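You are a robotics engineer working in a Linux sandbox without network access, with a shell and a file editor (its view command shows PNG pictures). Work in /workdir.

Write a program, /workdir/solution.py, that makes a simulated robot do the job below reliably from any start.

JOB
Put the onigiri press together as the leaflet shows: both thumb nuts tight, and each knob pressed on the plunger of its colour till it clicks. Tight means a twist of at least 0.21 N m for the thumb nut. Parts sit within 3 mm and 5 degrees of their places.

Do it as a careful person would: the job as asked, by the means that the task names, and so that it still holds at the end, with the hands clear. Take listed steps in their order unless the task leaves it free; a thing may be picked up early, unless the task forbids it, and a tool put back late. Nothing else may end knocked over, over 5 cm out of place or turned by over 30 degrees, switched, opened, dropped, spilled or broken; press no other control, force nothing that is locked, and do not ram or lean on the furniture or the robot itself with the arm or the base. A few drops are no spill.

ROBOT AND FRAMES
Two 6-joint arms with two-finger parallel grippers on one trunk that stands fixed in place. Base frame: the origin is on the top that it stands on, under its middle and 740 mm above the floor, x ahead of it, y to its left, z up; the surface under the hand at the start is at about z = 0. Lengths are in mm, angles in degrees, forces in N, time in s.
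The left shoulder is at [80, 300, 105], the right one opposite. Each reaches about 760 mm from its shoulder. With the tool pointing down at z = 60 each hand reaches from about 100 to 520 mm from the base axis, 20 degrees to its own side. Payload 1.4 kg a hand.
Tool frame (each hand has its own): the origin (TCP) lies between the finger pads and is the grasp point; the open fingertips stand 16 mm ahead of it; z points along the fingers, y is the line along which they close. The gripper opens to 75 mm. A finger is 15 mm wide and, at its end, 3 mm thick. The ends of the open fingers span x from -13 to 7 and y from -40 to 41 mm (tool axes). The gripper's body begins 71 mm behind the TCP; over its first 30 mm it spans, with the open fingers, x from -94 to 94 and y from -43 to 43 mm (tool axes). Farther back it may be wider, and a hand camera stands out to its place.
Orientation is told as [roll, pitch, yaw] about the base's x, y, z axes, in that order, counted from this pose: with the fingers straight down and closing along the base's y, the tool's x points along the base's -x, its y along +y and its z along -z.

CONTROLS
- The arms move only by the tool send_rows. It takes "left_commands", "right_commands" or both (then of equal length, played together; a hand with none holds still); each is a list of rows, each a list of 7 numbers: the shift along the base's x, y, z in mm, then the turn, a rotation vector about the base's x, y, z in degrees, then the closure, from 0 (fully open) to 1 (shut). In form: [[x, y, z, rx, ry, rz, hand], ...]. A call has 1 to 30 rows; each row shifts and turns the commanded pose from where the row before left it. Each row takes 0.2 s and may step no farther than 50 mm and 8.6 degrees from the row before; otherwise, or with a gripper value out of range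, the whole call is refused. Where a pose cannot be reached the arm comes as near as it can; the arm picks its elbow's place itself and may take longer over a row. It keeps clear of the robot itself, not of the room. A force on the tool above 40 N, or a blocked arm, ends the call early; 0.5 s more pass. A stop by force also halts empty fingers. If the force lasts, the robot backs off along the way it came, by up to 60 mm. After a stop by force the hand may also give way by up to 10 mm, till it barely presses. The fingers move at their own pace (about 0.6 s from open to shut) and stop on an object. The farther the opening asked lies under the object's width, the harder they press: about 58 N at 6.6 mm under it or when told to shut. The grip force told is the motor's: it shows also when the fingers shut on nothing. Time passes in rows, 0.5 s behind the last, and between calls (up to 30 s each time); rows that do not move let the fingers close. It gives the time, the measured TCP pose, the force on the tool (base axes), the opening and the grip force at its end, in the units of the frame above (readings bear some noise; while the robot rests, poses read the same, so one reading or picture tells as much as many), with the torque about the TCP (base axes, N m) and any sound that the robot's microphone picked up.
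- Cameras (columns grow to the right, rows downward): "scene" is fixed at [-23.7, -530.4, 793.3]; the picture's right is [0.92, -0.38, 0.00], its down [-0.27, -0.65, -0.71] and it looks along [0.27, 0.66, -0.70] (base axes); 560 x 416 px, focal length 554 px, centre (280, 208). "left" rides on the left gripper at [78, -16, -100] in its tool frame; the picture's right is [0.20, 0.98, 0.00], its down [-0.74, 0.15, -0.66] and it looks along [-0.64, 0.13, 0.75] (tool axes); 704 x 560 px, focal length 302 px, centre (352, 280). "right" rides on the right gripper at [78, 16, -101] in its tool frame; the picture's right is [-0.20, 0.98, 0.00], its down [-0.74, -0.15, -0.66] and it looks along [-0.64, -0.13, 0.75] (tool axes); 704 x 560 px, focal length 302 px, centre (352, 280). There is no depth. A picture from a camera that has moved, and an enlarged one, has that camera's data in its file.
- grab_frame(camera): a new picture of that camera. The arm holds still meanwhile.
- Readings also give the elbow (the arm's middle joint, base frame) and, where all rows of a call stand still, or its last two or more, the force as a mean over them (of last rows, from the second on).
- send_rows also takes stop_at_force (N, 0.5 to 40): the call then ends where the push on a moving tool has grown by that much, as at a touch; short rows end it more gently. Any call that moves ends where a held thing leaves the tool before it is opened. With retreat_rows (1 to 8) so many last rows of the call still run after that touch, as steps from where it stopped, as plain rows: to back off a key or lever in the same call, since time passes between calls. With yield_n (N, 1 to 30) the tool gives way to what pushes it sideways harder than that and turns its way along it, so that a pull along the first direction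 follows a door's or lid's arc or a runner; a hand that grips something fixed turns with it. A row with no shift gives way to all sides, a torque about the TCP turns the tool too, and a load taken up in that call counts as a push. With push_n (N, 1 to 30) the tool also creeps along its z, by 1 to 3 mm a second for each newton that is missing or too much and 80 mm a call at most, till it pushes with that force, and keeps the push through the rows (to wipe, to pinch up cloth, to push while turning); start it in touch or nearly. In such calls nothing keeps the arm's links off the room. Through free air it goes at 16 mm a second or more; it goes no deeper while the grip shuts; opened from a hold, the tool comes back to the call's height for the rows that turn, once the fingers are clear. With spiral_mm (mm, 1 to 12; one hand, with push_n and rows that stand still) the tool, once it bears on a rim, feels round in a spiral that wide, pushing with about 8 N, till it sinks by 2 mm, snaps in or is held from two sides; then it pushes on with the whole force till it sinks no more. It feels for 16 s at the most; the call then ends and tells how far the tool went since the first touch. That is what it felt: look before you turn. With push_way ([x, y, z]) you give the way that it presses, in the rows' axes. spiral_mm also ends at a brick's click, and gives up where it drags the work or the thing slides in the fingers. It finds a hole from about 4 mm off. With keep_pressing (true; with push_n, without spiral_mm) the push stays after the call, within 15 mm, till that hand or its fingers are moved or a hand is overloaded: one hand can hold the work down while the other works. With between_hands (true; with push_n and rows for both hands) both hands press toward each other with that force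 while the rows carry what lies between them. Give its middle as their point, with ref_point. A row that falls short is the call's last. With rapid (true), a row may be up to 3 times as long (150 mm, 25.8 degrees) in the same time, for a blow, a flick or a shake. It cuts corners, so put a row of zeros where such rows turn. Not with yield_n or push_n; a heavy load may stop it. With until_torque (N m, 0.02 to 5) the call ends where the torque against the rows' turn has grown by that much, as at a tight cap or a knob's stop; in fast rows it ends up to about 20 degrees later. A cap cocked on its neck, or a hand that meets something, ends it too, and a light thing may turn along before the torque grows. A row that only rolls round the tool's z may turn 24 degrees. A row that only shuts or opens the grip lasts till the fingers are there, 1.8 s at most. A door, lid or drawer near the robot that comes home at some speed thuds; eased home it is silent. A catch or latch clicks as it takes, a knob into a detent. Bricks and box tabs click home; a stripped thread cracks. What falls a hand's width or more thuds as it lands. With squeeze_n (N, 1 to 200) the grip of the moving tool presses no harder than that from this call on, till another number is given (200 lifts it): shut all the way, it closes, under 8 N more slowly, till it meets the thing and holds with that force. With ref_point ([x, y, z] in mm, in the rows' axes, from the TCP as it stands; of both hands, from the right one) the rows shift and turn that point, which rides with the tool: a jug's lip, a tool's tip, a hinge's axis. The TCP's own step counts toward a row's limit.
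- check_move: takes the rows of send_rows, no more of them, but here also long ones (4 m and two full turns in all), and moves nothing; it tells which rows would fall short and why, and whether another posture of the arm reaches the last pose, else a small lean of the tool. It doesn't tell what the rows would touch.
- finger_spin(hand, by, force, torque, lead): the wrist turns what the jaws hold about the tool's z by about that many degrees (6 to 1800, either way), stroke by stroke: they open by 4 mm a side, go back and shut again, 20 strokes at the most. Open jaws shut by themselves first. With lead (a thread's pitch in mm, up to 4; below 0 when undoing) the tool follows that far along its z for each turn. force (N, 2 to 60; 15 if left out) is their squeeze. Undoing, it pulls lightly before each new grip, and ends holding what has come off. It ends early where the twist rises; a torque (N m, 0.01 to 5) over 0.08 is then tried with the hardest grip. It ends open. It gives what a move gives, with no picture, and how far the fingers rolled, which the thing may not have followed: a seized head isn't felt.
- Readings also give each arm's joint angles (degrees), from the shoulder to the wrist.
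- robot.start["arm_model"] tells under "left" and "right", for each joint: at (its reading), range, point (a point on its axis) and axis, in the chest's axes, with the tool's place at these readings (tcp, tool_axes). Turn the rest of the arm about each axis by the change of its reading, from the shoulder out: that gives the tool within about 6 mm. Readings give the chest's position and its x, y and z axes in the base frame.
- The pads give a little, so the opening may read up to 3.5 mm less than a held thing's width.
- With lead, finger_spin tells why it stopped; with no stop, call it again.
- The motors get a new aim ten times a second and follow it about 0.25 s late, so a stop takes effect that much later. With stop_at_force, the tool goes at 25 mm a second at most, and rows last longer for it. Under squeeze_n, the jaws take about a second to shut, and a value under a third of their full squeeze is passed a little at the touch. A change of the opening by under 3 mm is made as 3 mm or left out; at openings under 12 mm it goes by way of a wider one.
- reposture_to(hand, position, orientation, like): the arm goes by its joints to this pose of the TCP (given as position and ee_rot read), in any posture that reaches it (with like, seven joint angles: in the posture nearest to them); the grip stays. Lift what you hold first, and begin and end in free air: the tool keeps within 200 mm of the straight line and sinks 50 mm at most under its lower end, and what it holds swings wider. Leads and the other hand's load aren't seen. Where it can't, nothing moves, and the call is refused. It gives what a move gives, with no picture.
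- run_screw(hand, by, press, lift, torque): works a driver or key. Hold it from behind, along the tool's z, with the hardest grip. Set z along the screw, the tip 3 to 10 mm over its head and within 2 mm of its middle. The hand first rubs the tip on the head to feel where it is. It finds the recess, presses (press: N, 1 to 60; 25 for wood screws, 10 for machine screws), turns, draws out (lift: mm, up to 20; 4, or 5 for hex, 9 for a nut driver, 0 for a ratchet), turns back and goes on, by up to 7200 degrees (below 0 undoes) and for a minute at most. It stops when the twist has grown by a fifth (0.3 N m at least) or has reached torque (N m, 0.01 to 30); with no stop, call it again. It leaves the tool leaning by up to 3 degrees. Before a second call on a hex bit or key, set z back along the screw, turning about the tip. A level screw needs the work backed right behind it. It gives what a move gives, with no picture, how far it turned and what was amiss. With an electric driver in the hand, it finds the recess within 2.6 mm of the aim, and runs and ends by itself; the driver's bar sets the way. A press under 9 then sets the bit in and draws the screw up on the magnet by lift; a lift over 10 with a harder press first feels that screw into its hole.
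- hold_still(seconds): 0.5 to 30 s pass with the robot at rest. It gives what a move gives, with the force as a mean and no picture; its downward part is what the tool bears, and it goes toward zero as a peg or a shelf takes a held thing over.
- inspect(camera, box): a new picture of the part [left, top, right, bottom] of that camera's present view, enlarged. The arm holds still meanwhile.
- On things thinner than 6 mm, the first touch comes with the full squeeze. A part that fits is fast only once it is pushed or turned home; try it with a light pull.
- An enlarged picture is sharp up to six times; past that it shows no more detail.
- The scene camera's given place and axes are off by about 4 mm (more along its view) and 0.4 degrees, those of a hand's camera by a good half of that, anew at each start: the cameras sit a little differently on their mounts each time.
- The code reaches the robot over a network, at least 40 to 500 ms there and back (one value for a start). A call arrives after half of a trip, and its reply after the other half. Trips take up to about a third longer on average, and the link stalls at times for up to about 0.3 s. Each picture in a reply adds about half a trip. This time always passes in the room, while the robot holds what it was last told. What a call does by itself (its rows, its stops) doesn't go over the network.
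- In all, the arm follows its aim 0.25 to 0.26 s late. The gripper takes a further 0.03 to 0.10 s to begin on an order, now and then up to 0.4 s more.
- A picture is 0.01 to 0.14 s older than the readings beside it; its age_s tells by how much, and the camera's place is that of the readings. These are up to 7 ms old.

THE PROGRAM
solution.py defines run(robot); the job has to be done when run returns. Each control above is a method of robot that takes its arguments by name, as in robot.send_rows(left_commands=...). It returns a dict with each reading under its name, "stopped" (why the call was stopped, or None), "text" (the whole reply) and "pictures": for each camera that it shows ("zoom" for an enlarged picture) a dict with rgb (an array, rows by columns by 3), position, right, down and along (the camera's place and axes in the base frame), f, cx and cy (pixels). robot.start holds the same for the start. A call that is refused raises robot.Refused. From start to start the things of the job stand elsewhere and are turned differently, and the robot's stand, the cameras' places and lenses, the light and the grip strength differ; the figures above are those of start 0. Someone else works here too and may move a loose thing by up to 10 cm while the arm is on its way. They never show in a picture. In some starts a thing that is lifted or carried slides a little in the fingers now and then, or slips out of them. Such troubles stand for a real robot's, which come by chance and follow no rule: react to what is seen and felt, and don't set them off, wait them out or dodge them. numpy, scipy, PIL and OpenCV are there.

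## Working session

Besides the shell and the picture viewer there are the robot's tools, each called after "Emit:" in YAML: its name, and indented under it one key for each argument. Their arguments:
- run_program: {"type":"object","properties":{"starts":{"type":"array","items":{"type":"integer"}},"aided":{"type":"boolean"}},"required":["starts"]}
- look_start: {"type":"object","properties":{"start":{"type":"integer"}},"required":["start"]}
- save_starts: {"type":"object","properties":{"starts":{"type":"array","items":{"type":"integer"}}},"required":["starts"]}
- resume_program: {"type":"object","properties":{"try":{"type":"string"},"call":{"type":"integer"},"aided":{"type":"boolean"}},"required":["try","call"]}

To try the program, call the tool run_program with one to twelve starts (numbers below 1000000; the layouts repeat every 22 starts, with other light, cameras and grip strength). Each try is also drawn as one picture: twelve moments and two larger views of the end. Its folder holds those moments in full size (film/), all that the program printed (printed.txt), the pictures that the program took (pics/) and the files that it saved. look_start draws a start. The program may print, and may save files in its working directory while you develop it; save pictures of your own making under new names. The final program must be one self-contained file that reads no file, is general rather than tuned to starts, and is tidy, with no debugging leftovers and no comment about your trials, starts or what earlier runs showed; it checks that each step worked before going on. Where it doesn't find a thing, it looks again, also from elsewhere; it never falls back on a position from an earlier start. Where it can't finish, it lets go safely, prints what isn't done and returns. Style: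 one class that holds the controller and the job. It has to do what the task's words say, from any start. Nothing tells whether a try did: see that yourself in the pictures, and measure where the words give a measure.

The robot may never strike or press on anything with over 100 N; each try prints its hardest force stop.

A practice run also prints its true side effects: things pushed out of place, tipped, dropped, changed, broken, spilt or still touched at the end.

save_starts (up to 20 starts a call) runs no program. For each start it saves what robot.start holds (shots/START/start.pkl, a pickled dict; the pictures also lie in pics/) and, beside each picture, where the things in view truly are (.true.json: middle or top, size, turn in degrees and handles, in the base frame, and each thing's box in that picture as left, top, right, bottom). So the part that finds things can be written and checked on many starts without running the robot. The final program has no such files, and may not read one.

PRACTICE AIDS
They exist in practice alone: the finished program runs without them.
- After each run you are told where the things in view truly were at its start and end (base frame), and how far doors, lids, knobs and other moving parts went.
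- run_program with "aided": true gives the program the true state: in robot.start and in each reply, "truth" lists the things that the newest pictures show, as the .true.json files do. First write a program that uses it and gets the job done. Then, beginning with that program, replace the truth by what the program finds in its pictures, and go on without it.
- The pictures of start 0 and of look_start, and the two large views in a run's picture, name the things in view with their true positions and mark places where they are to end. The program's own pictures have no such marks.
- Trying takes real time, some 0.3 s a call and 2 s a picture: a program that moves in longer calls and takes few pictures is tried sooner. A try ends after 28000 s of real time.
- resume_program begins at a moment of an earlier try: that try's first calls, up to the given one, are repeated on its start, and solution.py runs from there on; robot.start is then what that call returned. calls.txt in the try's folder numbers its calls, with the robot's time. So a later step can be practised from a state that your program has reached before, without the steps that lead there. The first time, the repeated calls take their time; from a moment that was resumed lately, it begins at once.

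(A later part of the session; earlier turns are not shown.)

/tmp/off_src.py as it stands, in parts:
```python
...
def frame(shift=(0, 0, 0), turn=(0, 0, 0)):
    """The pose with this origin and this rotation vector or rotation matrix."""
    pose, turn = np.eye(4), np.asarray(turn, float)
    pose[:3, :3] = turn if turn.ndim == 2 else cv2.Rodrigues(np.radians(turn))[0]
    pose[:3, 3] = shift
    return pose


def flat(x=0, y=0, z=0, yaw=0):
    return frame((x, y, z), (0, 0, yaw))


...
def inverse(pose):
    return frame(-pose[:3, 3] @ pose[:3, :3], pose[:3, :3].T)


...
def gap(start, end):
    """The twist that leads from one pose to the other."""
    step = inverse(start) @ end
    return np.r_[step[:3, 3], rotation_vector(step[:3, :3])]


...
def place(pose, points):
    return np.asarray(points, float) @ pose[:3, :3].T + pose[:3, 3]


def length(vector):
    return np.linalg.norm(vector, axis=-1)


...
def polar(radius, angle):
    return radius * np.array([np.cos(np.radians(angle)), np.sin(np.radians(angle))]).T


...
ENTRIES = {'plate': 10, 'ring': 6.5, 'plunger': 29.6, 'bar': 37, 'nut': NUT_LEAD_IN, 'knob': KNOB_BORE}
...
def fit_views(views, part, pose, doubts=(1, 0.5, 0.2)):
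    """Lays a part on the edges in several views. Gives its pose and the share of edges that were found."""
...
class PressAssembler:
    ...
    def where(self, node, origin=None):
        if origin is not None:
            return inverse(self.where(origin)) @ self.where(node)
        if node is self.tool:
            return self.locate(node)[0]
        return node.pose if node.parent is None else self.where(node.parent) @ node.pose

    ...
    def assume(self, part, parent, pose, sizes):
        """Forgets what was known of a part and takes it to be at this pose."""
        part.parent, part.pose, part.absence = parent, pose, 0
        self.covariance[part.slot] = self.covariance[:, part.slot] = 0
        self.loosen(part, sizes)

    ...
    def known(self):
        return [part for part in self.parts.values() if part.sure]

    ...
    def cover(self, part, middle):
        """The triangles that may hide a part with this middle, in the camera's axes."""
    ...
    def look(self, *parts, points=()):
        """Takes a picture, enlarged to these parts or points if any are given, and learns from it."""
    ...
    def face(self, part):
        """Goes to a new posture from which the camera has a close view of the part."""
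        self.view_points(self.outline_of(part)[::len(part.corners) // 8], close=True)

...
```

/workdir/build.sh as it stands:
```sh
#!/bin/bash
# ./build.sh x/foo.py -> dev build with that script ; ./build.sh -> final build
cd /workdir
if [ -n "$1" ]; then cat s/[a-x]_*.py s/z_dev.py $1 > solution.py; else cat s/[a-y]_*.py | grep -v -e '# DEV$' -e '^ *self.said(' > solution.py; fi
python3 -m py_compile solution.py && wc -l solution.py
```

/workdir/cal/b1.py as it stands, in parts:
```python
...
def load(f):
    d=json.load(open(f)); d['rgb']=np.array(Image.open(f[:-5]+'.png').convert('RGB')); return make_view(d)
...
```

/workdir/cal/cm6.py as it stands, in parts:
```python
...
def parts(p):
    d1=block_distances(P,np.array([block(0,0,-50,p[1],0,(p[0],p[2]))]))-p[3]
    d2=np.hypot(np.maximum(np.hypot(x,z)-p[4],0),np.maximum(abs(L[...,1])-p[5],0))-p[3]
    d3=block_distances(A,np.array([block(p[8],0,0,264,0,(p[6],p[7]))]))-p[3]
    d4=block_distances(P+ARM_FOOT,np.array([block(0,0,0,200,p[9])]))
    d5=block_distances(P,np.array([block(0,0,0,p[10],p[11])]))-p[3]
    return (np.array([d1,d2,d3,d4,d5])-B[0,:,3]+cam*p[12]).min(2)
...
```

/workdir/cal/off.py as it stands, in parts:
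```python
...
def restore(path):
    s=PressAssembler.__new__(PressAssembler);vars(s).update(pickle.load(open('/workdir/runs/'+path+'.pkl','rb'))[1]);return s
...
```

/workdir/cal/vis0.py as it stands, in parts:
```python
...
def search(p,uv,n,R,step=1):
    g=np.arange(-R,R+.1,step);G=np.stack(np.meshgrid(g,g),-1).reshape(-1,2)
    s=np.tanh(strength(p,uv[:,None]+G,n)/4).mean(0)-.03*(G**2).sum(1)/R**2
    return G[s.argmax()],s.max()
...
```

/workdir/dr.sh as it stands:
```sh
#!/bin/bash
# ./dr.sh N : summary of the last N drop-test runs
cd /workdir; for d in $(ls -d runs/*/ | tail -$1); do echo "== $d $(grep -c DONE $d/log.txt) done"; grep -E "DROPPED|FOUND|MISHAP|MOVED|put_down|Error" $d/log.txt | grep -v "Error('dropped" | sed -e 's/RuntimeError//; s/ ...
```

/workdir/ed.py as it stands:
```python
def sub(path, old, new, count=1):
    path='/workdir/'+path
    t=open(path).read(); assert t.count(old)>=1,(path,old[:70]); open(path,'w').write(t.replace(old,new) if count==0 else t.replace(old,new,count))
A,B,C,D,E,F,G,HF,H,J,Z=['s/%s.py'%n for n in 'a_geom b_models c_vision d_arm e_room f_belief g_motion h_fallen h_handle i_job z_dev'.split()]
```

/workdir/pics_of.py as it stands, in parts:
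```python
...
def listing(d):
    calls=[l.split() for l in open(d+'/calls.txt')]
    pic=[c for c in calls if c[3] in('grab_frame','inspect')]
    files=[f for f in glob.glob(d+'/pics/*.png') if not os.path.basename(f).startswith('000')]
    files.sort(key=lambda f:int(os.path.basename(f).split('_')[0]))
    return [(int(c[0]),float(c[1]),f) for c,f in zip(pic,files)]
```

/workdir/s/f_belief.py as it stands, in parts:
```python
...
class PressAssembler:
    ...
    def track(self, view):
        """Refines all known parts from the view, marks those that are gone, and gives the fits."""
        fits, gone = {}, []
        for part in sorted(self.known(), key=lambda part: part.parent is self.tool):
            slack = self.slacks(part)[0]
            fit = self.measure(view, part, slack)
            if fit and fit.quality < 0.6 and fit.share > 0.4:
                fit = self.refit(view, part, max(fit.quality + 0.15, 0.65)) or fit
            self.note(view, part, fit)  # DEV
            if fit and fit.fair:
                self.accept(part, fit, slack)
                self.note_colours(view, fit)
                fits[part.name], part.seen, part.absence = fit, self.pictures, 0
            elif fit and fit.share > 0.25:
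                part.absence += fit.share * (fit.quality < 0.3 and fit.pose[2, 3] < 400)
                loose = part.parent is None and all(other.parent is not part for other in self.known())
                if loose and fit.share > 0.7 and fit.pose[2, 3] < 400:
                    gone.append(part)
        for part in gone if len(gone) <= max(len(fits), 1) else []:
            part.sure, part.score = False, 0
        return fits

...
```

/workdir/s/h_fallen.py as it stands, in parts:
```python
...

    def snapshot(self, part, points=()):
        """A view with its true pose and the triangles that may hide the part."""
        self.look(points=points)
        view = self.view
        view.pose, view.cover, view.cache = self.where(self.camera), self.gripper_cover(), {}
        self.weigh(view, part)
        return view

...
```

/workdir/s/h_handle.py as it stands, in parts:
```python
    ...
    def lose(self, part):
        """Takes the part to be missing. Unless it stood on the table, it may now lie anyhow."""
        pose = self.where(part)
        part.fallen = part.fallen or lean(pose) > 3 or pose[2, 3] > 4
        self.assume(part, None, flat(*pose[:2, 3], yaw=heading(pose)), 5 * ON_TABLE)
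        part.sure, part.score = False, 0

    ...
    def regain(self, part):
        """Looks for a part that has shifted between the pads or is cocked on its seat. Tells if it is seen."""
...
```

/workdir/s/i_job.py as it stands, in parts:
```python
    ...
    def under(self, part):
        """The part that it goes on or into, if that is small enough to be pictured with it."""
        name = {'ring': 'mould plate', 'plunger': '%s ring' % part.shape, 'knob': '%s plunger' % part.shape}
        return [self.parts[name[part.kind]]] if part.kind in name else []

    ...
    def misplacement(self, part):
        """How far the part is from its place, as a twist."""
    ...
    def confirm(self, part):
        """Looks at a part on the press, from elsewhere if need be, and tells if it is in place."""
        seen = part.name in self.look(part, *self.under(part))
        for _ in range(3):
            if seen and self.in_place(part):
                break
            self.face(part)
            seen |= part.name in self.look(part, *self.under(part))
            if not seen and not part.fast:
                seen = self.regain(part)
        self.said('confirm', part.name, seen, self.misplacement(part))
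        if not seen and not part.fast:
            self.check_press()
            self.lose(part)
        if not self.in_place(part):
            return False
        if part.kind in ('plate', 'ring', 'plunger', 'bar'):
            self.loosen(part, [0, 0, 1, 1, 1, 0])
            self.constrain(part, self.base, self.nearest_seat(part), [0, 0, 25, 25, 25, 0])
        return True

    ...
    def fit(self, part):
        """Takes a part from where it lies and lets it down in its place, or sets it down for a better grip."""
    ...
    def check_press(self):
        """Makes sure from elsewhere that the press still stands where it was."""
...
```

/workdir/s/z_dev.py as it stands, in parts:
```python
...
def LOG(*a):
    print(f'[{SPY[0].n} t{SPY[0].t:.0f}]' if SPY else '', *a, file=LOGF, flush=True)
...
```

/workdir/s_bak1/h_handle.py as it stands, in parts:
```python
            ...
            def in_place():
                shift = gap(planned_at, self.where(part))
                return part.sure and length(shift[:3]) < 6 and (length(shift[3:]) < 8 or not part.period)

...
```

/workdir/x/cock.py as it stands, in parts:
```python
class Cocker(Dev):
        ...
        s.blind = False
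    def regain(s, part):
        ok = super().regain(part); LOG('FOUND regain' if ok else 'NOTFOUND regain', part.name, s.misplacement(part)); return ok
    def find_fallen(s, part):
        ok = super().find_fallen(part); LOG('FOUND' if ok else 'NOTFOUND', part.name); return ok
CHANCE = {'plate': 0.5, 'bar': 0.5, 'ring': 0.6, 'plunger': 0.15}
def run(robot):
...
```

View /tmp/m.png

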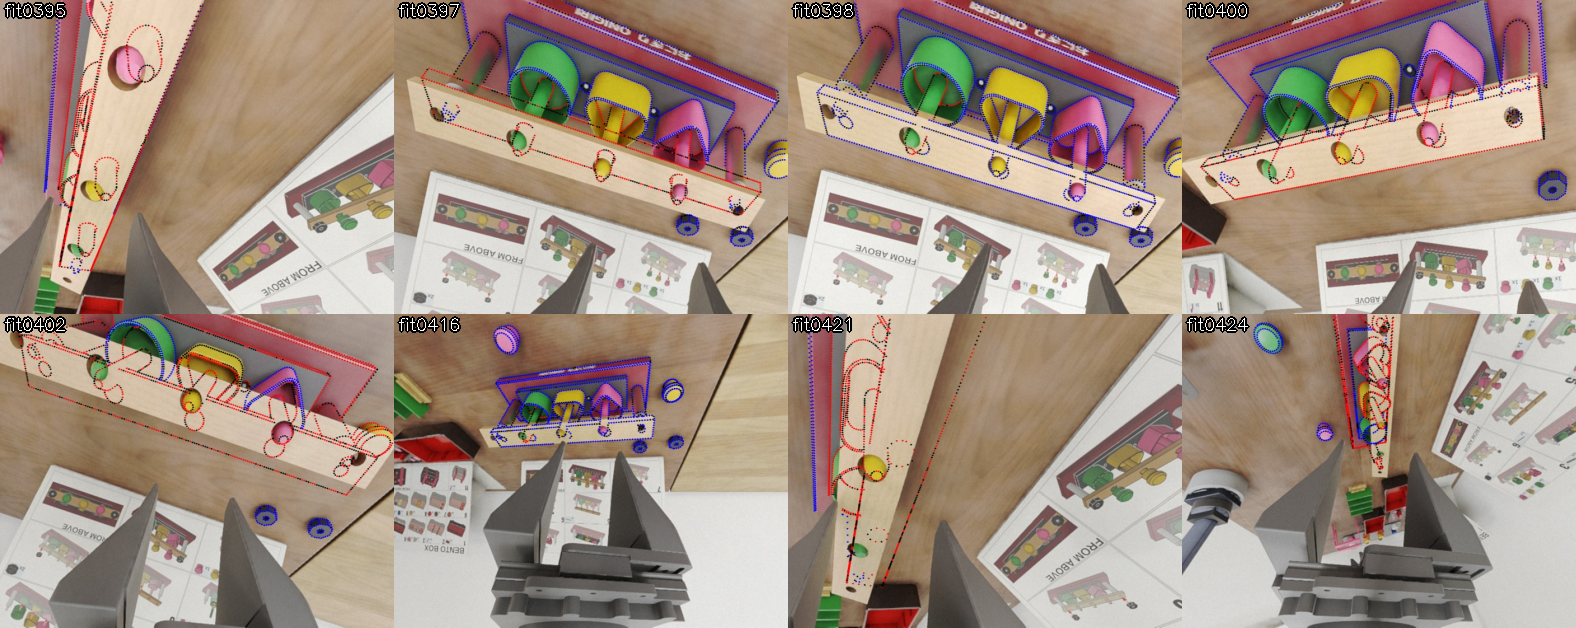

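```bash
cd /workdir; cp s_bak6/h_handle.py s/h_handle.py; python3 - <<'E'
from ed import *
sub(J, '''        seen = part.name in self.look(part, *self.under(part))
        for _ in range(3):
            if seen and self.in_place(part):
                break
            self.face(part)
            seen |= part.name in self.look(part, *self.under(part))
            if not seen and not part.fast:
                seen = self.regain(part)
        self.said('confirm', part.name, seen, self.misplacement(part))
        if not seen and not part.fast:
            self.check_press()
            self.lose(part)
''', '''        seen, views = part.name in self.look(part, *self.under(part)), []
        while len(views) < 3 and not (seen and self.in_place(part)):
            self.face(part)
            seen |= part.name in self.look(part, *self.under(part))
            middle = place(self.where(part, self.camera), part.middle)
            self.view.pose, self.view.cover = self.where(self.camera), self.cover(part, middle)
            views.append(self.view)
        self.said('confirm', part.name, seen, self.misplacement(part))
        if not seen and not part.fast:
            if not self.find_perched(part, views):
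                self.check_press()
                self.lose(part)
            for other in self.known():
                other.absence = 0
''')
sub(HF, '''    def snapshot(self, part, points=()):
''', '''    def find_perched(self, part, views):
        """Tells if the views show the part cocked or caught above its place, and then takes it to be there."""
        seat, tilt = self.where(part), min(200 / length(part.corners[:, :2]).max(), 8)
        guesses = [seat @ flat(z=height) for height in np.arange(0, ENTRIES[part.kind] + 4, 6)]
        guesses += [seat @ frame((*polar(shift, way), 3), (*polar(tilt, way + 90), 0))
                    for way, shift in product(range(0, 360, 45), (5, 12))]
        pose, quality = max((fit_views(views, part, guess) for guess in guesses), key=lambda fit: fit[1])
        self.said('perched', part.name, gap(seat, pose), quality)
        if quality > 0.55:
            self.assume(part, self.base, inverse(self.where(self.base)) @ pose, np.full(6, 2))
        return quality > 0.55

    def snapshot(self, part, points=()):
''')
sub(F, '''        fits, gone = {}, []
        for part in sorted''', '''        fits, gone = {}, []
        may_be_hidden = any(part.fallen and not part.sure for part in self.parts.values())
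        for part in sorted''')
sub(F, '''                part.absence += fit.share * (fit.quality < 0.3 and fit.pose[2, 3] < 400)
''', '''                part.absence += fit.share * (fit.quality < 0.3 and fit.pose[2, 3] < 400 and not may_be_hidden)
''')
E
cd cal; cat > perch.py <<'E'
from off import *
from PIL import Image
import re
sys.path.insert(0,'/workdir');from pics_of import listing
class Rec:
    def pic(s,**k):
        j=json.load(open(s.f[:-4]+'.json'));j['rgb']=np.array(Image.open(s.f).convert('RGB'))
        return {'pictures':{'left':j,'zoom':j}}
    inspect=grab_frame=pic
class A(PressAssembler):
    def note(s,*a): pass
    def said(s,*w):
        if w[0]=='perched': s.res='%s q%.2f'%(np.round(w[2]),w[3])
def trial(ck,name,files):
    a=restore(ck);a.__class__=A;a.robot=Rec();p=a.parts[name];a.reply['left_opening']=45
    if p.parent is not a.base: a.assume(p,a.base,inverse(a.where(a.base))@a.seat(p),np.full(6,.7));p.sure=True
    views=[];seen=False
    for f in files:
        a.robot.f=f;seen|=name in a.look()
        a.view.pose,a.view.cover=a.where(a.camera),a.cover(p,place(a.where(p,a.camera),p.middle));views.append(a.view)
    t=time.time();a.find_perched(p,views[-3:]);return '%s seen=%d %s %.0fs'%(name,seen,a.res,time.time()-t)
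for run in sys.argv[1:]:
    if run=='419':
        print(trial('053_start419/triangle_plunger','round ring',['/workdir/runs/052_start419/pics/%d_zoom.png'%n for n in (299,301,304,306)]));continue
    d='/workdir/runs/067_start'+run;L={c:f for c,t,f in listing(d)};lines=open(d+'/log.txt').read().splitlines();ck=None
    for i,l in enumerate(lines):
        m=re.search(r'CHECKPOINT (\w+)',l)
        if m: ck=m[1]
        m=re.search(r'DROPPED off by ([a-z ]+) \[',l)
        if not m or not ck: continue
        calls=[]
        for k in lines[i:]:
            if ' confirm ' in k: break
            if ' look ' in k:
                c=int(k[1:].split()[0])
                if not calls or c>calls[-1]+1 or 0: calls.append(c)
        if len(calls)<4: continue
        files=[L[c] for c in calls];c='067_start%s/%s'%(run,ck)
        print(run,trial(c,m[1],files),flush=True)
        if m[1]=='heart ring': print('    absent:',trial(c,'triangle ring',files),flush=True)
        if m[1]=='round ring': print('    absent:',trial(c,'triangle plunger',files),'|',trial(c,'guide bar',files),flush=True)
E
nproc; for r in 419 530 533 536 539 542 545; do python3 perch.py $r > /tmp/perch$r.txt 2>&1 & done; wait; cat /tmp/perch???.txt | cut -c1-200
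```

```text
2
round ring seen=0 [ 0.  5.  3. -9.  2.  1.] q0.61 13s
530 heart ring seen=0 [-10.   1.   6.   3. -12.  -0.] q0.69 12s
    absent: triangle ring seen=0 [-7. -3. -3.  7. -5.  0.] q0.20 10s
530 round ring seen=0 [ -3. -11.   4.  10.  -3.   2.] q0.71 12s
    absent: triangle plunger seen=0 [-1. -4.  7. 10.  0. -0.] q0.31 9s | guide bar seen=0 [-10.   5.  -0.   1.  -1.   0.] q0.30 12s
530 round plunger seen=0 [-1. -1. 13. -1. -1.  0.] q0.23 9s
530 guide bar seen=0 [ 1. -6.  6. -0. -1. -0.] q0.18 6s
533 heart ring seen=1 [ 0. -0.  1.  0. -0.  0.] q0.77 11s
    absent: triangle ring seen=0 [ 8.  3. -7.  6.  5. -2.] q0.23 9s
533 round ring seen=0 [-6.  5.  4. -2. -8.  0.] q0.74 8s
    absent: triangle plunger seen=0 [ 4.  1. -4. -8. -2.  0.] q0.31 6s | guide bar seen=0 [-1. -4. 14.  0. -1. -0.] q0.24 10s
533 guide bar seen=0 [ 1. -4. 22. 10.  0.  0.] q0.57 6s
536 heart ring seen=0 [ 8. -2.  5.  4. 13.  1.] q0.70 13s
    absent: triangle ring seen=0 [-0. -1.  0.  7. -3.  0.] q0.24 11s
536 round ring seen=0 [ 8.  3.  4. -4.  9. -2.] q0.67 11s
    absent: triangle plunger seen=0 [-5.  1. -1.  0. -8.  0.] q0.37 8s | guide bar seen=0 [-2. -2. 31. -1. -0.  0.] q0.20 15s
536 heart plunger seen=0 [ 4. -2. -2. -1.  9.  3.] q0.22 8s
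539 heart plunger seen=0 [ 4. -3. -0.  6.  9.  1.] q0.20 16s
539 guide bar seen=0 [ 0. -0.  9. -1. -0.  0.] q0.14 24s
542 heart ring seen=0 [-5.  7.  4. -5. -6. -2.] q0.73 13s
    absent: triangle ring seen=0 [ 1.  1.  3. -4.  6. -1.] q0.21 11s
542 guide bar seen=0 [ 10. -10.   2.   1.   1.  -1.] q0.19 23s
545 heart ring seen=0 [ -7.  -3.   5.   6. -13.   0.] q0.69 13s
    absent: triangle ring seen=0 [ 0.  3.  1.  1. -1. -0.] q0.22 11s
545 round ring seen=0 [-8. -7.  3.  6. -7.  0.] q0.68 11s
    absent: triangle plunger seen=0 [-1.  0. 19. -1.  1.  0.] q0.28 8s | guide bar seen=0 [  1. -15.   1.   1.  -1.   0.] q0.24 12s
545 guide bar seen=0 [ 2. -7. 24. -1. -0.  0.] q0.54 12s
```

```bash
cd /workdir; python3 - <<'E'
from ed import *
sub(HF, '''        if quality > 0.55:
            self.assume(part, self.base, inverse(self.where(self.base)) @ pose, np.full(6, 2))
        return quality > 0.55
''', '''        if quality < 0.5:
            return False
        self.assume(part, self.base, inverse(self.where(self.base)) @ pose, np.full(6, 2))
        return True
''')
s=open('x/cock.py').read()
s=s.replace('''    def regain(s, part):
        ok = super().regain(part); LOG('FOUND regain' if ok else 'NOTFOUND regain', part.name, s.misplacement(part)); return ok
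''','''    def find_perched(s, part, views):
        ok = super().find_perched(part, views); LOG('FOUND perched' if ok else 'NOTFOUND perched', part.name, np.round(s.misplacement(part))); return ok
    def look(s, *a, **k):
        if SPY[0].t > 2300: raise KeyError('too long')
        return super().look(*a, **k)
''').replace("'bar': 0.5","'bar': 0.8")
open('x/cock.py','w').write(s)
E
./build.sh x/cock.py
```

```text
2451 solution.py
```

Emit:
run_program:
  starts: [533,545,531,534,537,540]
  aided: true

```text
start 533: the program ran to its end; ended at 1123 s after 772 calls; force stops 0; side effects: none; picture: runs/068_start533/film.png
truly, at the start (base frame, mm): onigiri press base middle [364.0, 183.0, 57.0], turned -90.0 degrees; mould plate middle [465.0, 170.0, 9.0], turned -88.0 degrees; heart ring middle [187.0, 376.0, 18.0], turned 123.0 degrees; heart plunger middle [105.0, 135.0, 45.0], turned 74.0 degrees; triangle ring middle [101.0, 58.0, 18.0], turned 153.0 degrees; triangle plunger middle [253.0, 5.0, 45.0], turned -172.0 degrees; round ring middle [212.0, 185.0, 18.0], turned -95.0 degrees; round plunger middle [186.0, -77.0, 45.0], turned -74.0 degrees; guide bar middle [534.0, 145.0, 6.0], turned -89.0 degrees; pink knob middle [266.0, 109.0, 15.0], turned 69.0 degrees; yellow knob middle [375.0, 359.0, 15.0], turned -156.0 degrees; green knob middle [229.0, 274.0, 15.0], turned 94.0 degrees; thumb nut middle [509.0, 396.0, 9.0], turned -7.0 degrees; thumb nut middle [519.0, 315.0, 9.0], turned 105.0 degrees; green divider middle [320.0, -275.0, 25.0], turned -90.0 degrees; green divider middle [320.0, -235.0, 25.0], turned -90.0 degrees
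truly, at the end (base frame, mm): onigiri press base middle [364.0, 183.0, 57.0], turned -90.0 degrees; mould plate middle [365.0, 183.0, 29.0], turned -89.0 degrees; heart ring middle [364.0, 246.0, 49.0], turned -90.0 degrees; heart plunger middle [364.0, 245.0, 82.0], turned -89.0 degrees; triangle ring middle [369.0, 183.0, 49.0], turned -89.0 degrees; triangle plunger middle [370.0, 183.0, 82.0], turned -88.0 degrees; round ring middle [365.0, 120.0, 49.0], turned 6.0 degrees; round plunger middle [366.0, 120.0, 82.0], turned -27.0 degrees; guide bar middle [365.0, 182.0, 97.0], turned -90.0 degrees; pink knob middle [364.0, 245.0, 128.0], turned 119.0 degrees; yellow knob middle [366.0, 183.0, 128.0], turned -167.0 degrees; green knob middle [366.0, 120.0, 128.0], turned 91.0 degrees; thumb nut middle [365.0, 67.0, 111.0], turned -68.0 degrees; thumb nut middle [364.0, 299.0, 111.0], turned 113.0 degrees; pink band middle [240.0, -390.0, 50.0], turned -90.0 degrees; bento box middle [370.0, -425.0, 23.0], turned -90.0 degrees
END [] cpu 104

start 545: the program ran to its end; ended at 1153 s after 727 calls; force stops 0; side effects: none; picture: runs/068_start545/film.png
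truly, at the start (base frame, mm): onigiri press base middle [356.0, 252.0, 57.0], turned -92.0 degrees; mould plate middle [475.0, 213.0, 9.0], turned -92.0 degrees; heart plunger middle [323.0, 43.0, 45.0], turned 148.0 degrees; triangle ring middle [151.0, -31.0, 18.0], turned 62.0 degrees; triangle plunger middle [234.0, 291.0, 45.0], turned -167.0 degrees; round ring middle [209.0, 103.0, 18.0], turned 155.0 degrees; round plunger middle [489.0, 9.0, 45.0], turned 3.0 degrees; guide bar middle [540.0, 220.0, 6.0], turned -91.0 degrees; pink knob middle [260.0, 372.0, 15.0], turned -93.0 degrees; yellow knob middle [167.0, 306.0, 15.0], turned 55.0 degrees; green knob middle [536.0, 443.0, 15.0], turned 172.0 degrees; thumb nut middle [461.0, 367.0, 9.0], turned -148.0 degrees; thumb nut middle [274.0, 454.0, 9.0], turned 17.0 degrees; bento box middle [370.0, -375.0, 23.0], turned -90.0 degrees; green divider middle [320.0, -225.0, 25.0], turned -90.0 degrees; green divider middle [320.0, -185.0, 25.0], turned -90.0 degrees
truly, at the end (base frame, mm): onigiri press base middle [356.0, 252.0, 57.0], turned -92.0 degrees; mould plate middle [355.0, 252.0, 29.0], turned -92.0 degrees; heart ring middle [358.0, 314.0, 49.0], turned -92.0 degrees; heart plunger middle [358.0, 313.0, 82.0], turned -93.0 degrees; triangle ring middle [353.0, 255.0, 49.0], turned 28.0 degrees; triangle plunger middle [353.0, 248.0, 82.0], turned 147.0 degrees; round ring middle [353.0, 188.0, 49.0], turned -81.0 degrees; round plunger middle [352.0, 189.0, 82.0], turned 23.0 degrees; guide bar middle [355.0, 252.0, 97.0], turned -92.0 degrees; pink knob middle [358.0, 313.0, 128.0], turned -154.0 degrees; yellow knob middle [356.0, 251.0, 128.0], turned -113.0 degrees; green knob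 middle [352.0, 189.0, 128.0], turned 140.0 degrees; thumb nut middle [360.0, 368.0, 111.0], turned 153.0 degrees; thumb nut middle [351.0, 136.0, 111.0], turned -71.0 degrees; pink band middle [240.0, -340.0, 50.0], turned -90.0 degrees; bento box middle [370.0, -375.0, 23.0], turned -90.0 degrees
Trying again, as the guide bar is in doubt.
END [] cpu 87

start 531: the program ran to its end; ended at 380 s after 211 calls; force stops 0; side effects: none; picture: runs/068_start531/film.png
truly, at the start (base frame, mm): onigiri press base middle [326.0, 270.0, 57.0], turned -91.0 degrees; mould plate middle [420.0, 260.0, 9.0], turned -89.0 degrees; heart ring middle [345.0, 483.0, 18.0], turned 91.0 degrees; heart plunger middle [185.0, 194.0, 45.0], turned -44.0 degrees; triangle ring middle [232.0, 308.0, 18.0], turned -101.0 degrees; triangle plunger middle [246.0, 1.0, 45.0], turned -25.0 degrees; round ring middle [151.0, 97.0, 18.0], turned -132.0 degrees; round plunger middle [455.0, 94.0, 45.0], turned -86.0 degrees; guide bar middle [527.0, 230.0, 6.0], turned -95.0 degrees; pink knob middle [212.0, 381.0, 15.0], turned 165.0 degrees; yellow knob middle [420.0, 447.0, 15.0], turned 8.0 degrees; green knob middle [145.0, 297.0, 15.0], turned 121.0 degrees; thumb nut middle [133.0, 420.0, 9.0], turned 21.0 degrees; thumb nut middle [470.0, 396.0, 9.0], turned -95.0 degrees; folded blue t-shirt middle [205.0, 659.0, 30.0], turned -89.0 degrees; folded blue t-shirt middle [211.0, 665.0, 10.0], turned -91.0 degrees
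truly, at the end (base frame, mm): onigiri press base middle [326.0, 270.0, 57.0], turned -91.0 degrees; mould plate middle [437.0, -3.0, 9.0], turned 153.0 degrees; heart plunger middle [155.0, 206.0, 45.0], turned 8.0 degrees; triangle ring middle [230.0, 310.0, 18.0], turned -100.0 degrees; triangle plunger middle [246.0, 1.0, 45.0], turned -25.0 degrees; round ring middle [151.0, 97.0, 18.0], turned -132.0 degrees; round plunger middle [455.0, 94.0, 45.0], turned -86.0 degrees; guide bar middle [527.0, 230.0, 6.0], turned -95.0 degrees; pink knob middle [212.0, 381.0, 15.0], turned 165.0 degrees; green knob middle [145.0, 297.0, 15.0], turned 121.0 degrees; pink band middle [240.0, -290.0, 50.0], turned -90.0 degrees; bento box middle [370.0, -325.0, 23.0], turned -90.0 degrees; green divider middle [320.0, -55.0, 25.0], turned -90.0 degrees; upper bento tier middle [429.0, -152.0, 29.0], turned -58.0 degrees; green divider middle [320.0, -175.0, 25.0], turned -90.0 degrees; green divider middle [296.0, -95.0, 25.0], turned -90.0 degrees
Trying again, as the arm was stopped: stopped in row 8 (left hand): the held thing left the tool; the commanded pose is now the measured one.
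Trying again, as the arm is held back.
Trying again, as the arm is held back.
Trying again, as the arm is held back.
Trying again, as the arm is held back.
Trying again, as the arm was stopped: stopped in row 3 (left hand): the arm was blocked; the commanded pose is now the measured one.
Trying again, as the arm is held back.
Trying again, as the arm is held back.
Trying again, as the arm is held back.
END ['mould plate', 'heart ring', 'triangle ring', 'round ring', 'heart plunger', 'triangle plunger', 'round plunger', 'guide bar', 'first thumb nut', 'second thumb nut', 'pink knob', 'yellow knob', 'green knob'] cpu 62

start 534: the program ran to its end; ended at 1026 s after 753 calls; force stops 0; side effects: none; picture: runs/068_start534/film.png
truly, at the start (base frame, mm): onigiri press base middle [357.0, 344.0, 57.0], turned -97.0 degrees; mould plate middle [469.0, 393.0, 9.0], turned -93.0 degrees; heart ring middle [150.0, 489.0, 18.0], turned -68.0 degrees; heart plunger middle [298.0, 132.0, 45.0], turned -120.0 degrees; triangle ring middle [216.0, 292.0, 18.0], turned -127.0 degrees; triangle plunger middle [499.0, 134.0, 45.0], turned -119.0 degrees; round ring middle [148.0, 140.0, 18.0], turned -59.0 degrees; round plunger middle [240.0, 410.0, 45.0], turned 170.0 degrees; guide bar middle [540.0, 370.0, 6.0], turned -91.0 degrees; pink knob middle [69.0, 564.0, 15.0], turned 20.0 degrees; yellow knob middle [244.0, 568.0, 15.0], turned -159.0 degrees; green knob middle [179.0, 410.0, 15.0], turned -150.0 degrees; thumb nut middle [425.0, 611.0, 9.0], turned -179.0 degrees; thumb nut middle [320.0, 563.0, 9.0], turned -126.0 degrees; bento box middle [370.0, -225.0, 23.0], turned -90.0 degrees; folded blue t-shirt middle [205.0, 759.0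, 30.0], turned -89.0 degrees
truly, at the end (base frame, mm): onigiri press base middle [356.0, 344.0, 57.0], turned -97.0 degrees; mould plate middle [357.0, 344.0, 29.0], turned -97.0 degrees; heart ring middle [364.0, 407.0, 49.0], turned -96.0 degrees; heart plunger middle [363.0, 407.0, 82.0], turned -96.0 degrees; triangle ring middle [355.0, 348.0, 49.0], turned 23.0 degrees; triangle plunger middle [360.0, 344.0, 82.0], turned -97.0 degrees; round ring middle [349.0, 282.0, 49.0], turned 58.0 degrees; round plunger middle [348.0, 282.0, 82.0], turned 130.0 degrees; guide bar middle [356.0, 345.0, 97.0], turned -97.0 degrees; pink knob middle [363.0, 407.0, 128.0], turned -45.0 degrees; yellow knob middle [356.0, 344.0, 128.0], turned 155.0 degrees; green knob middle [348.0, 282.0, 128.0], turned 146.0 degrees; thumb nut middle [370.0, 460.0, 111.0], turned 152.0 degrees; thumb nut middle [343.0, 229.0, 111.0], turned 151.0 degrees; bento box middle [370.0, -225.0, 23.0], turned -90.0 degrees; bento lid middle [500.0, -225.0, 20.0], turned -92.0 degrees
END [] cpu 95

start 537: the program ran to its end; ended at 1227 s after 935 calls; force stops 0; side effects: none; picture: runs/068_start537/film.png
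truly, at the start (base frame, mm): onigiri press base middle [350.0, 170.0, 57.0], turned -90.0 degrees; mould plate middle [474.0, 230.0, 9.0], turned 90.0 degrees; heart ring middle [232.0, 127.0, 18.0], turned -118.0 degrees; heart plunger middle [255.0, -14.0, 45.0], turned 172.0 degrees; triangle ring middle [370.0, -75.0, 18.0], turned -19.0 degrees; triangle plunger middle [194.0, 50.0, 45.0], turned 98.0 degrees; round ring middle [182.0, 249.0, 18.0], turned -72.0 degrees; round plunger middle [454.0, -69.0, 45.0], turned -78.0 degrees; guide bar middle [540.0, 170.0, 6.0], turned -91.0 degrees; pink knob middle [401.0, 346.0, 15.0], turned 42.0 degrees; yellow knob middle [190.0, 352.0, 15.0], turned -21.0 degrees; green knob middle [341.0, 384.0, 15.0], turned -35.0 degrees; thumb nut middle [263.0, 244.0, 9.0], turned -122.0 degrees; thumb nut middle [526.0, 392.0, 9.0], turned 99.0 degrees; green divider middle [320.0, -275.0, 25.0], turned -90.0 degrees; green divider middle [320.0, -235.0, 25.0], turned -90.0 degrees
truly, at the end (base frame, mm): onigiri press base middle [350.0, 170.0, 57.0], turned -90.0 degrees; mould plate middle [351.0, 170.0, 29.0], turned -90.0 degrees; heart ring middle [350.0, 232.0, 49.0], turned -90.0 degrees; heart plunger middle [350.0, 232.0, 82.0], turned -90.0 degrees; triangle ring middle [355.0, 169.0, 49.0], turned -90.0 degrees; triangle plunger middle [348.0, 165.0, 82.0], turned 150.0 degrees; round ring middle [351.0, 106.0, 49.0], turned 12.0 degrees; round plunger middle [351.0, 105.0, 82.0], turned -71.0 degrees; guide bar middle [350.0, 169.0, 97.0], turned -90.0 degrees; pink knob middle [351.0, 232.0, 128.0], turned -59.0 degrees; yellow knob middle [350.0, 169.0, 128.0], turned -111.0 degrees; green knob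 middle [351.0, 105.0, 128.0], turned -78.0 degrees; thumb nut middle [350.0, 54.0, 111.0], turned -64.0 degrees; thumb nut middle [350.0, 286.0, 111.0], turned 24.0 degrees; pink band middle [240.0, -390.0, 50.0], turned -90.0 degrees; bento box middle [370.0, -425.0, 23.0], turned -90.0 degrees
Trying again, as the guide bar is in doubt.
END [] cpu 130

start 540: the program ran to its end; ended at 1170 s after 789 calls; force stops 0; side effects: none; picture: runs/068_start540/film.png
truly, at the start (base frame, mm): onigiri press base middle [356.0, 397.0, 57.0], turned 85.0 degrees; mould plate middle [468.0, 338.0, 9.0], turned -88.0 degrees; heart ring middle [241.0, 511.0, 18.0], turned -64.0 degrees; heart plunger middle [359.0, 140.0, 45.0], turned -152.0 degrees; triangle ring middle [191.0, 369.0, 18.0], turned -107.0 degrees; triangle plunger middle [160.0, 92.0, 45.0], turned -121.0 degrees; round ring middle [108.0, 181.0, 18.0], turned 23.0 degrees; round plunger middle [205.0, 257.0, 45.0], turned -118.0 degrees; guide bar middle [539.0, 381.0, 6.0], turned -91.0 degrees; pink knob middle [107.0, 528.0, 15.0], turned -21.0 degrees; yellow knob middle [301.0, 588.0, 15.0], turned -136.0 degrees; green knob middle [443.0, 586.0, 15.0], turned -123.0 degrees; thumb nut middle [534.0, 579.0, 9.0], turned 3.0 degrees; thumb nut middle [472.0, 480.0, 9.0], turned 86.0 degrees; bento box middle [370.0, -225.0, 23.0], turned -90.0 degrees; bento lid middle [500.0, -225.0, 20.0], turned -92.0 degrees
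truly, at the end (base frame, mm): onigiri press base middle [356.0, 397.0, 57.0], turned 85.0 degrees; mould plate middle [357.0, 397.0, 29.0], turned -95.0 degrees; heart ring middle [361.0, 460.0, 49.0], turned -95.0 degrees; heart plunger middle [361.0, 459.0, 82.0], turned -95.0 degrees; triangle ring middle [361.0, 397.0, 49.0], turned -95.0 degrees; triangle plunger middle [360.0, 396.0, 82.0], turned -95.0 degrees; round ring middle [351.0, 334.0, 49.0], turned 130.0 degrees; round plunger middle [351.0, 334.0, 82.0], turned -119.0 degrees; guide bar middle [356.0, 398.0, 97.0], turned -95.0 degrees; pink knob middle [361.0, 459.0, 128.0], turned -72.0 degrees; yellow knob middle [356.0, 397.0, 128.0], turned -173.0 degrees; green knob middle [351.0, 334.0, 128.0], turned 175.0 degrees; thumb nut middle [347.0, 281.0, 111.0], turned -29.0 degrees; thumb nut middle [366.0, 513.0, 111.0], turned 22.0 degrees; bento box middle [370.0, -225.0, 23.0], turned -90.0 degrees; bento lid middle [500.0, -225.0, 20.0], turned -92.0 degrees
END [] cpu 88
```

```bash
cd /workdir; cp final_v1.py solution.py; ./dr.sh 6 100 16
```

```text
== runs/068_start531/ 0 done
[69 t139] DROPPED off by mould plate [6.71 2.08]
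[114 t214] MISHAP ('the arm was stopped: stopped in row 8 (left hand): the held thing left the tool;
[132 t250] FOUND mould plate
[155 t288] MISHAP ('the arm is held back') 
[180 t329] MISHAP ('the arm was stopped: stopped in row 3 (left hand): the arm was blocked; the comm
[187 t340] MISHAP ('the arm is held back') 
== runs/068_start533/ 13 done
[93 t133] DROPPED off by heart ring [-8.01 4.28]
[107 t152] FOUND perched heart ring [-4. -8. 3. 8. -2. 0.]
[214 t290] DROPPED off by round ring [6.63 6.12]
[229 t310] FOUND perched round ring [-1. -8. 3. 10. -0. 0.]
[362 t493] DROPPED off by guide bar [-5.12 -1.99]
[374 t512] NOTFOUND perched guide bar [ 0. 0. -0. -0. -0. 0.]
[393 t552] FOUND guide bar
== runs/068_start534/ 13 done
[131 t170] DROPPED off by triangle ring [-2.53 -8.83]
[143 t186] FOUND perched triangle ring [-2. 9. 5. -8. -0. -1.]
[201 t262] DROPPED off by round ring [ 0.98 -4.27]
[259 t330] DROPPED off by triangle plunger [-6.82 -4.85]
[275 t348] NOTFOUND perched triangle plunger [ 0. -0. 0. 0. 0. -0.]
[294 t393] FOUND triangle plunger
[303 t404] put_down triangle plunger [360.72 138.08 8.73 8.03 19.88 -14.79] 21.38
== runs/068_start537/ 14 done
[149 t195] DROPPED off by triangle ring [ 1.58 -7.8 ]
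[162 t212] FOUND perched triangle ring [-4. -7. 4. 5. -6. 1.]
[228 t283] DROPPED off by round ring [-0.78 -6.08]
[241 t299] FOUND perched round ring [-3. -3. 4. 6. -7. 0.]
[324 t398] DROPPED off by triangle plunger [-6.01 0.9 ]
[339 t419] NOTFOUND perched triangle plunger [-0. -1. 0. 0. -0. -0.]
[358 t455] FOUND triangle plunger
[368 t469] put_down triangle plunger [246.86 -5.84 8.7 22.66 -9.43 103.63] 21.28
[454 t575] DROPPED off by guide bar [-2.07 -4.55]
[477 t604] MISHAP ('the guide bar is in doubt') 
[491 t616] FOUND perched guide bar [-5. 2. 24. -0. 0. 0.]
[491 t616] put_down first thumb nut [195.06 84.91 0.11 -0.17 -0.74 -82.39] 0.7
== runs/068_start540/ 13 done
[81 t145] DROPPED off by heart ring [-5.41 7.05]
[95 t165] FOUND perched heart ring [-5. -5. 4. 8. -3. 1.]
[169 t254] DROPPED off by triangle ring [-4.91 -0.71]
[243 t350] DROPPED off by round ring [-7.6 -0.71]
[256 t369] FOUND perched round ring [ 1. 7. 3. -9. 0. 0.]
[411 t581] DROPPED off by guide bar [-3.74 -0.98]
== runs/068_start545/ 14 done
[83 t129] DROPPED off by heart ring [-1.29 7.86]
[181 t263] DROPPED off by round ring [-4.88 8.57]
[194 t282] FOUND perched round ring [11. -0. 3. 0. 10. -0.]
[333 t485] DROPPED off by guide bar [-2.3 -4.69]
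[355 t516] MISHAP ('the guide bar is in doubt') 
[369 t536] FOUND perched guide bar [-5. 3. 24. -0. 0. 0.]
[369 t536] put_down first thumb nut [ 195.05 84.91 0.11 0.04 -0.85 -127.65] 0.68
```

```bash
cd /workdir; L=runs/068_start531/log.txt; awk -F'[][ ]' '$2>=66' $L | grep -v " look " | cut -c1-170 | head -70
```

```text
[69 t139] line_up mould plate 13 [-0.09 -0.15  0.    0.02  0.23 -0.29] hand [  0.55  -0.08  17.53   0.01 179.78  -0.14]
[69 t139] DROPPED off by mould plate [6.71 2.08]
[75 t148]    < send_rows stopped in row 5 (left hand): the force on the tool changed by as much as was asked; the commanded pose now lies on the row's line, as far along 
[75 t148] lowered [-1.37 -1.58  9.53 -0.13  0.19 -0.17] [-0.7, 0.3, -1.2] stopped in row 5 (left hand): the force on the tool changed by as much as was asked; the command
[79 t154] lag [ 0.44 -3.78 -3.1  -0.17  0.19  0.4 ]
[81 t160] lag [ 1.15  1.38 -1.6   0.4  -0.5  -0.52]
[83 t164] lag [-1.35  1.9   1.07  0.05 -0.05 -0.46]
[84 t164] confirm mould plate True [ -2.99   5.27   8.35 -15.78   0.04  -0.11]
[88 t170] lag [ 1.25 -1.22 -0.39  0.23 -0.16  0.28]
[92 t176] lag [ 0.85 -0.25 -1.69 -0.19  0.24  0.54]
[94 t183] lag [ 2.61 -1.04  2.21  0.2   0.05 -0.15]
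[95 t183] confirm mould plate True [ -3.05   5.13   8.17 -15.91   0.03  -0.13]
[95 t183] plan mould plate -5 62.0 7.76
[96 t187] lag [-2.01  0.86 -0.22 -0.19  0.41 -0.42]
[98 t190] lag [ 0.03  0.01  2.78 -0.33 -0.55  0.25]
[107 t201] grip mould plate 55.3 56.0
[109 t203] hold [ 0.42  0.1   0.24  0.28  0.09 -0.08]
[110 t206] lag [ 0.68  0.27 -5.12  0.89  0.55 -0.19]
[112 t210] lag [ 1.51 -5.57 -3.44  1.57 -0.14  0.77]
[114 t214]    < send_rows stopped in row 8 (left hand): the held thing left the tool; the commanded pose is now the measured one heard: thud
[114 t214] MISHAP RuntimeError('the arm was stopped: stopped in row 8 (left hand): the held thing left the tool; the commanded pose is now the measured one') | travel:136
[118 t222] lag [-0.57 -2.64  1.08  0.   -0.06  0.02]
[119 t222] spot mould plate [290. 208.   6.] 0.79
[122 t228] lag [ 1.42 -0.04  0.69 -0.33  0.02  0.51]
[126 t235] lag [-1.47 -1.48 -0.29  0.39  0.33 -0.64]
[128 t239] lag [-0.35 -0.82 -1.97 -0.07 -0.56  0.09]
[129 t239] examined mould plate [230.44 225.85  27.17 155.38  78.79  15.79] 168.47 0.8
[131 t250] lag [ 2.48 -1.18  0.53 -0.06  0.23  0.29]
[132 t250] FOUND mould plate
[134 t253] plan mould plate 175 62.0 18.19
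[135 t256] lag [-1.94 -2.51  0.25 -0.28  0.21 -0.06]
[138 t259] lag [-1.14  0.09  1.25  0.04  0.12  0.23]
[148 t272] grip mould plate 55.3 56.0
[150 t274] hold [ 0.51 -0.13 -0.3   0.07 -0.18 -0.04]
[150 t274] flip [360.  25.   0.   0.   0. 150.] 89.18 170.0
[152 t284] lag [24.87  0.63 -3.24  0.13  3.86  0.99]
[153 t285] lag [24.96  0.72 -3.3   0.03  3.86  1.  ]
[154 t287] lag [24.96  0.72 -3.3   0.03  3.86  1.  ]
[155 t288] MISHAP RuntimeError('the arm is held back') | come_to_rest:1379 < travel:1364 < turn_over:2002 < put_down:1983 < fit:2094 < step:2319 < assemble:2332
[158 t291] flip [360.  25.   0.   0.   0. 150.] 89.05 170.0
[159 t295] lag [23.03  0.75 -6.18  0.16  4.58  1.31]
[160 t296] lag [22.83  1.03 -6.17  0.06  4.49  1.26]
[161 t298] lag [22.83  1.03 -6.17  0.06  4.49  1.26]
[162 t299] MISHAP RuntimeError('the arm is held back') | come_to_rest:1379 < travel:1364 < turn_over:2002 < put_down:1983 < recover:2284 < assemble:2331
[165 t302] flip [360.  25.   0.   0.   0. 150.] 89.01 170.0
[166 t306] lag [21.9   1.55 -5.08  0.05  4.04  1.19]
[167 t307] lag [21.88  2.26 -5.01 -0.15  4.03  1.22]
[168 t309] lag [21.88  2.26 -5.01 -0.15  4.03  1.22]
[169 t310] MISHAP RuntimeError('the arm is held back') | come_to_rest:1379 < travel:1364 < turn_over:2002 < put_down:1983 < recover:2284 < assemble:2331
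[172 t313] flip [360.  25.   0.   0.   0. 150.] 88.99 170.0
[173 t317] lag [19.79  1.02 -8.08  0.34  3.93  1.15]
[174 t318] lag [19.79  1.95 -7.79  0.15  3.92  1.19]
[175 t320] lag [19.79  1.95 -7.79  0.15  3.92  1.19]
[176 t321] MISHAP RuntimeError('the arm is held back') | come_to_rest:1379 < travel:1364 < turn_over:2002 < put_down:1983 < recover:2284 < assemble:2331
[179 t324] flip [360.  25.   0.   0.   0. 150.] 89.27 170.0
[180 t329]    < send_rows stopped in row 3 (left hand): the arm was blocked; the commanded pose is now the measured one stops so far: 1
[180 t329] MISHAP RuntimeError('the arm was stopped: stopped in row 3 (left hand): the arm was blocked; the commanded pose is now the measured one') | travel:1367 < turn_
[181 t330]    < send_rows None stops so far: 1
[182 t332]    < send_rows None stops so far: 1
[183 t332] flip [360.  25.   0.   0.   0. 150.] 89.7 170.0
[184 t335]    < send_rows None stops so far: 1
[184 t335] lag [23.08 -0.27 -4.02  0.08  3.9   1.03]
[185 t337]    < send_rows None stops so far: 1
[185 t337] lag [23.17  0.42 -3.87  0.08  3.99  1.06]
[186 t338]    < send_rows None stops so far: 1
[186 t338] lag [23.17  0.42 -3.86 -0.02  3.99  1.07]
[187 t340]    < send_rows None stops so far: 1
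[187 t340] MISHAP RuntimeError('the arm is held back') | come_to_rest:1379 < travel:1364 < turn_over:2002 < put_down:1983 < recover:2284 < assemble:2331
[188 t341]    < send_rows None stops so far: 1
[189 t342]    < send_rows None stops so far: 1
```

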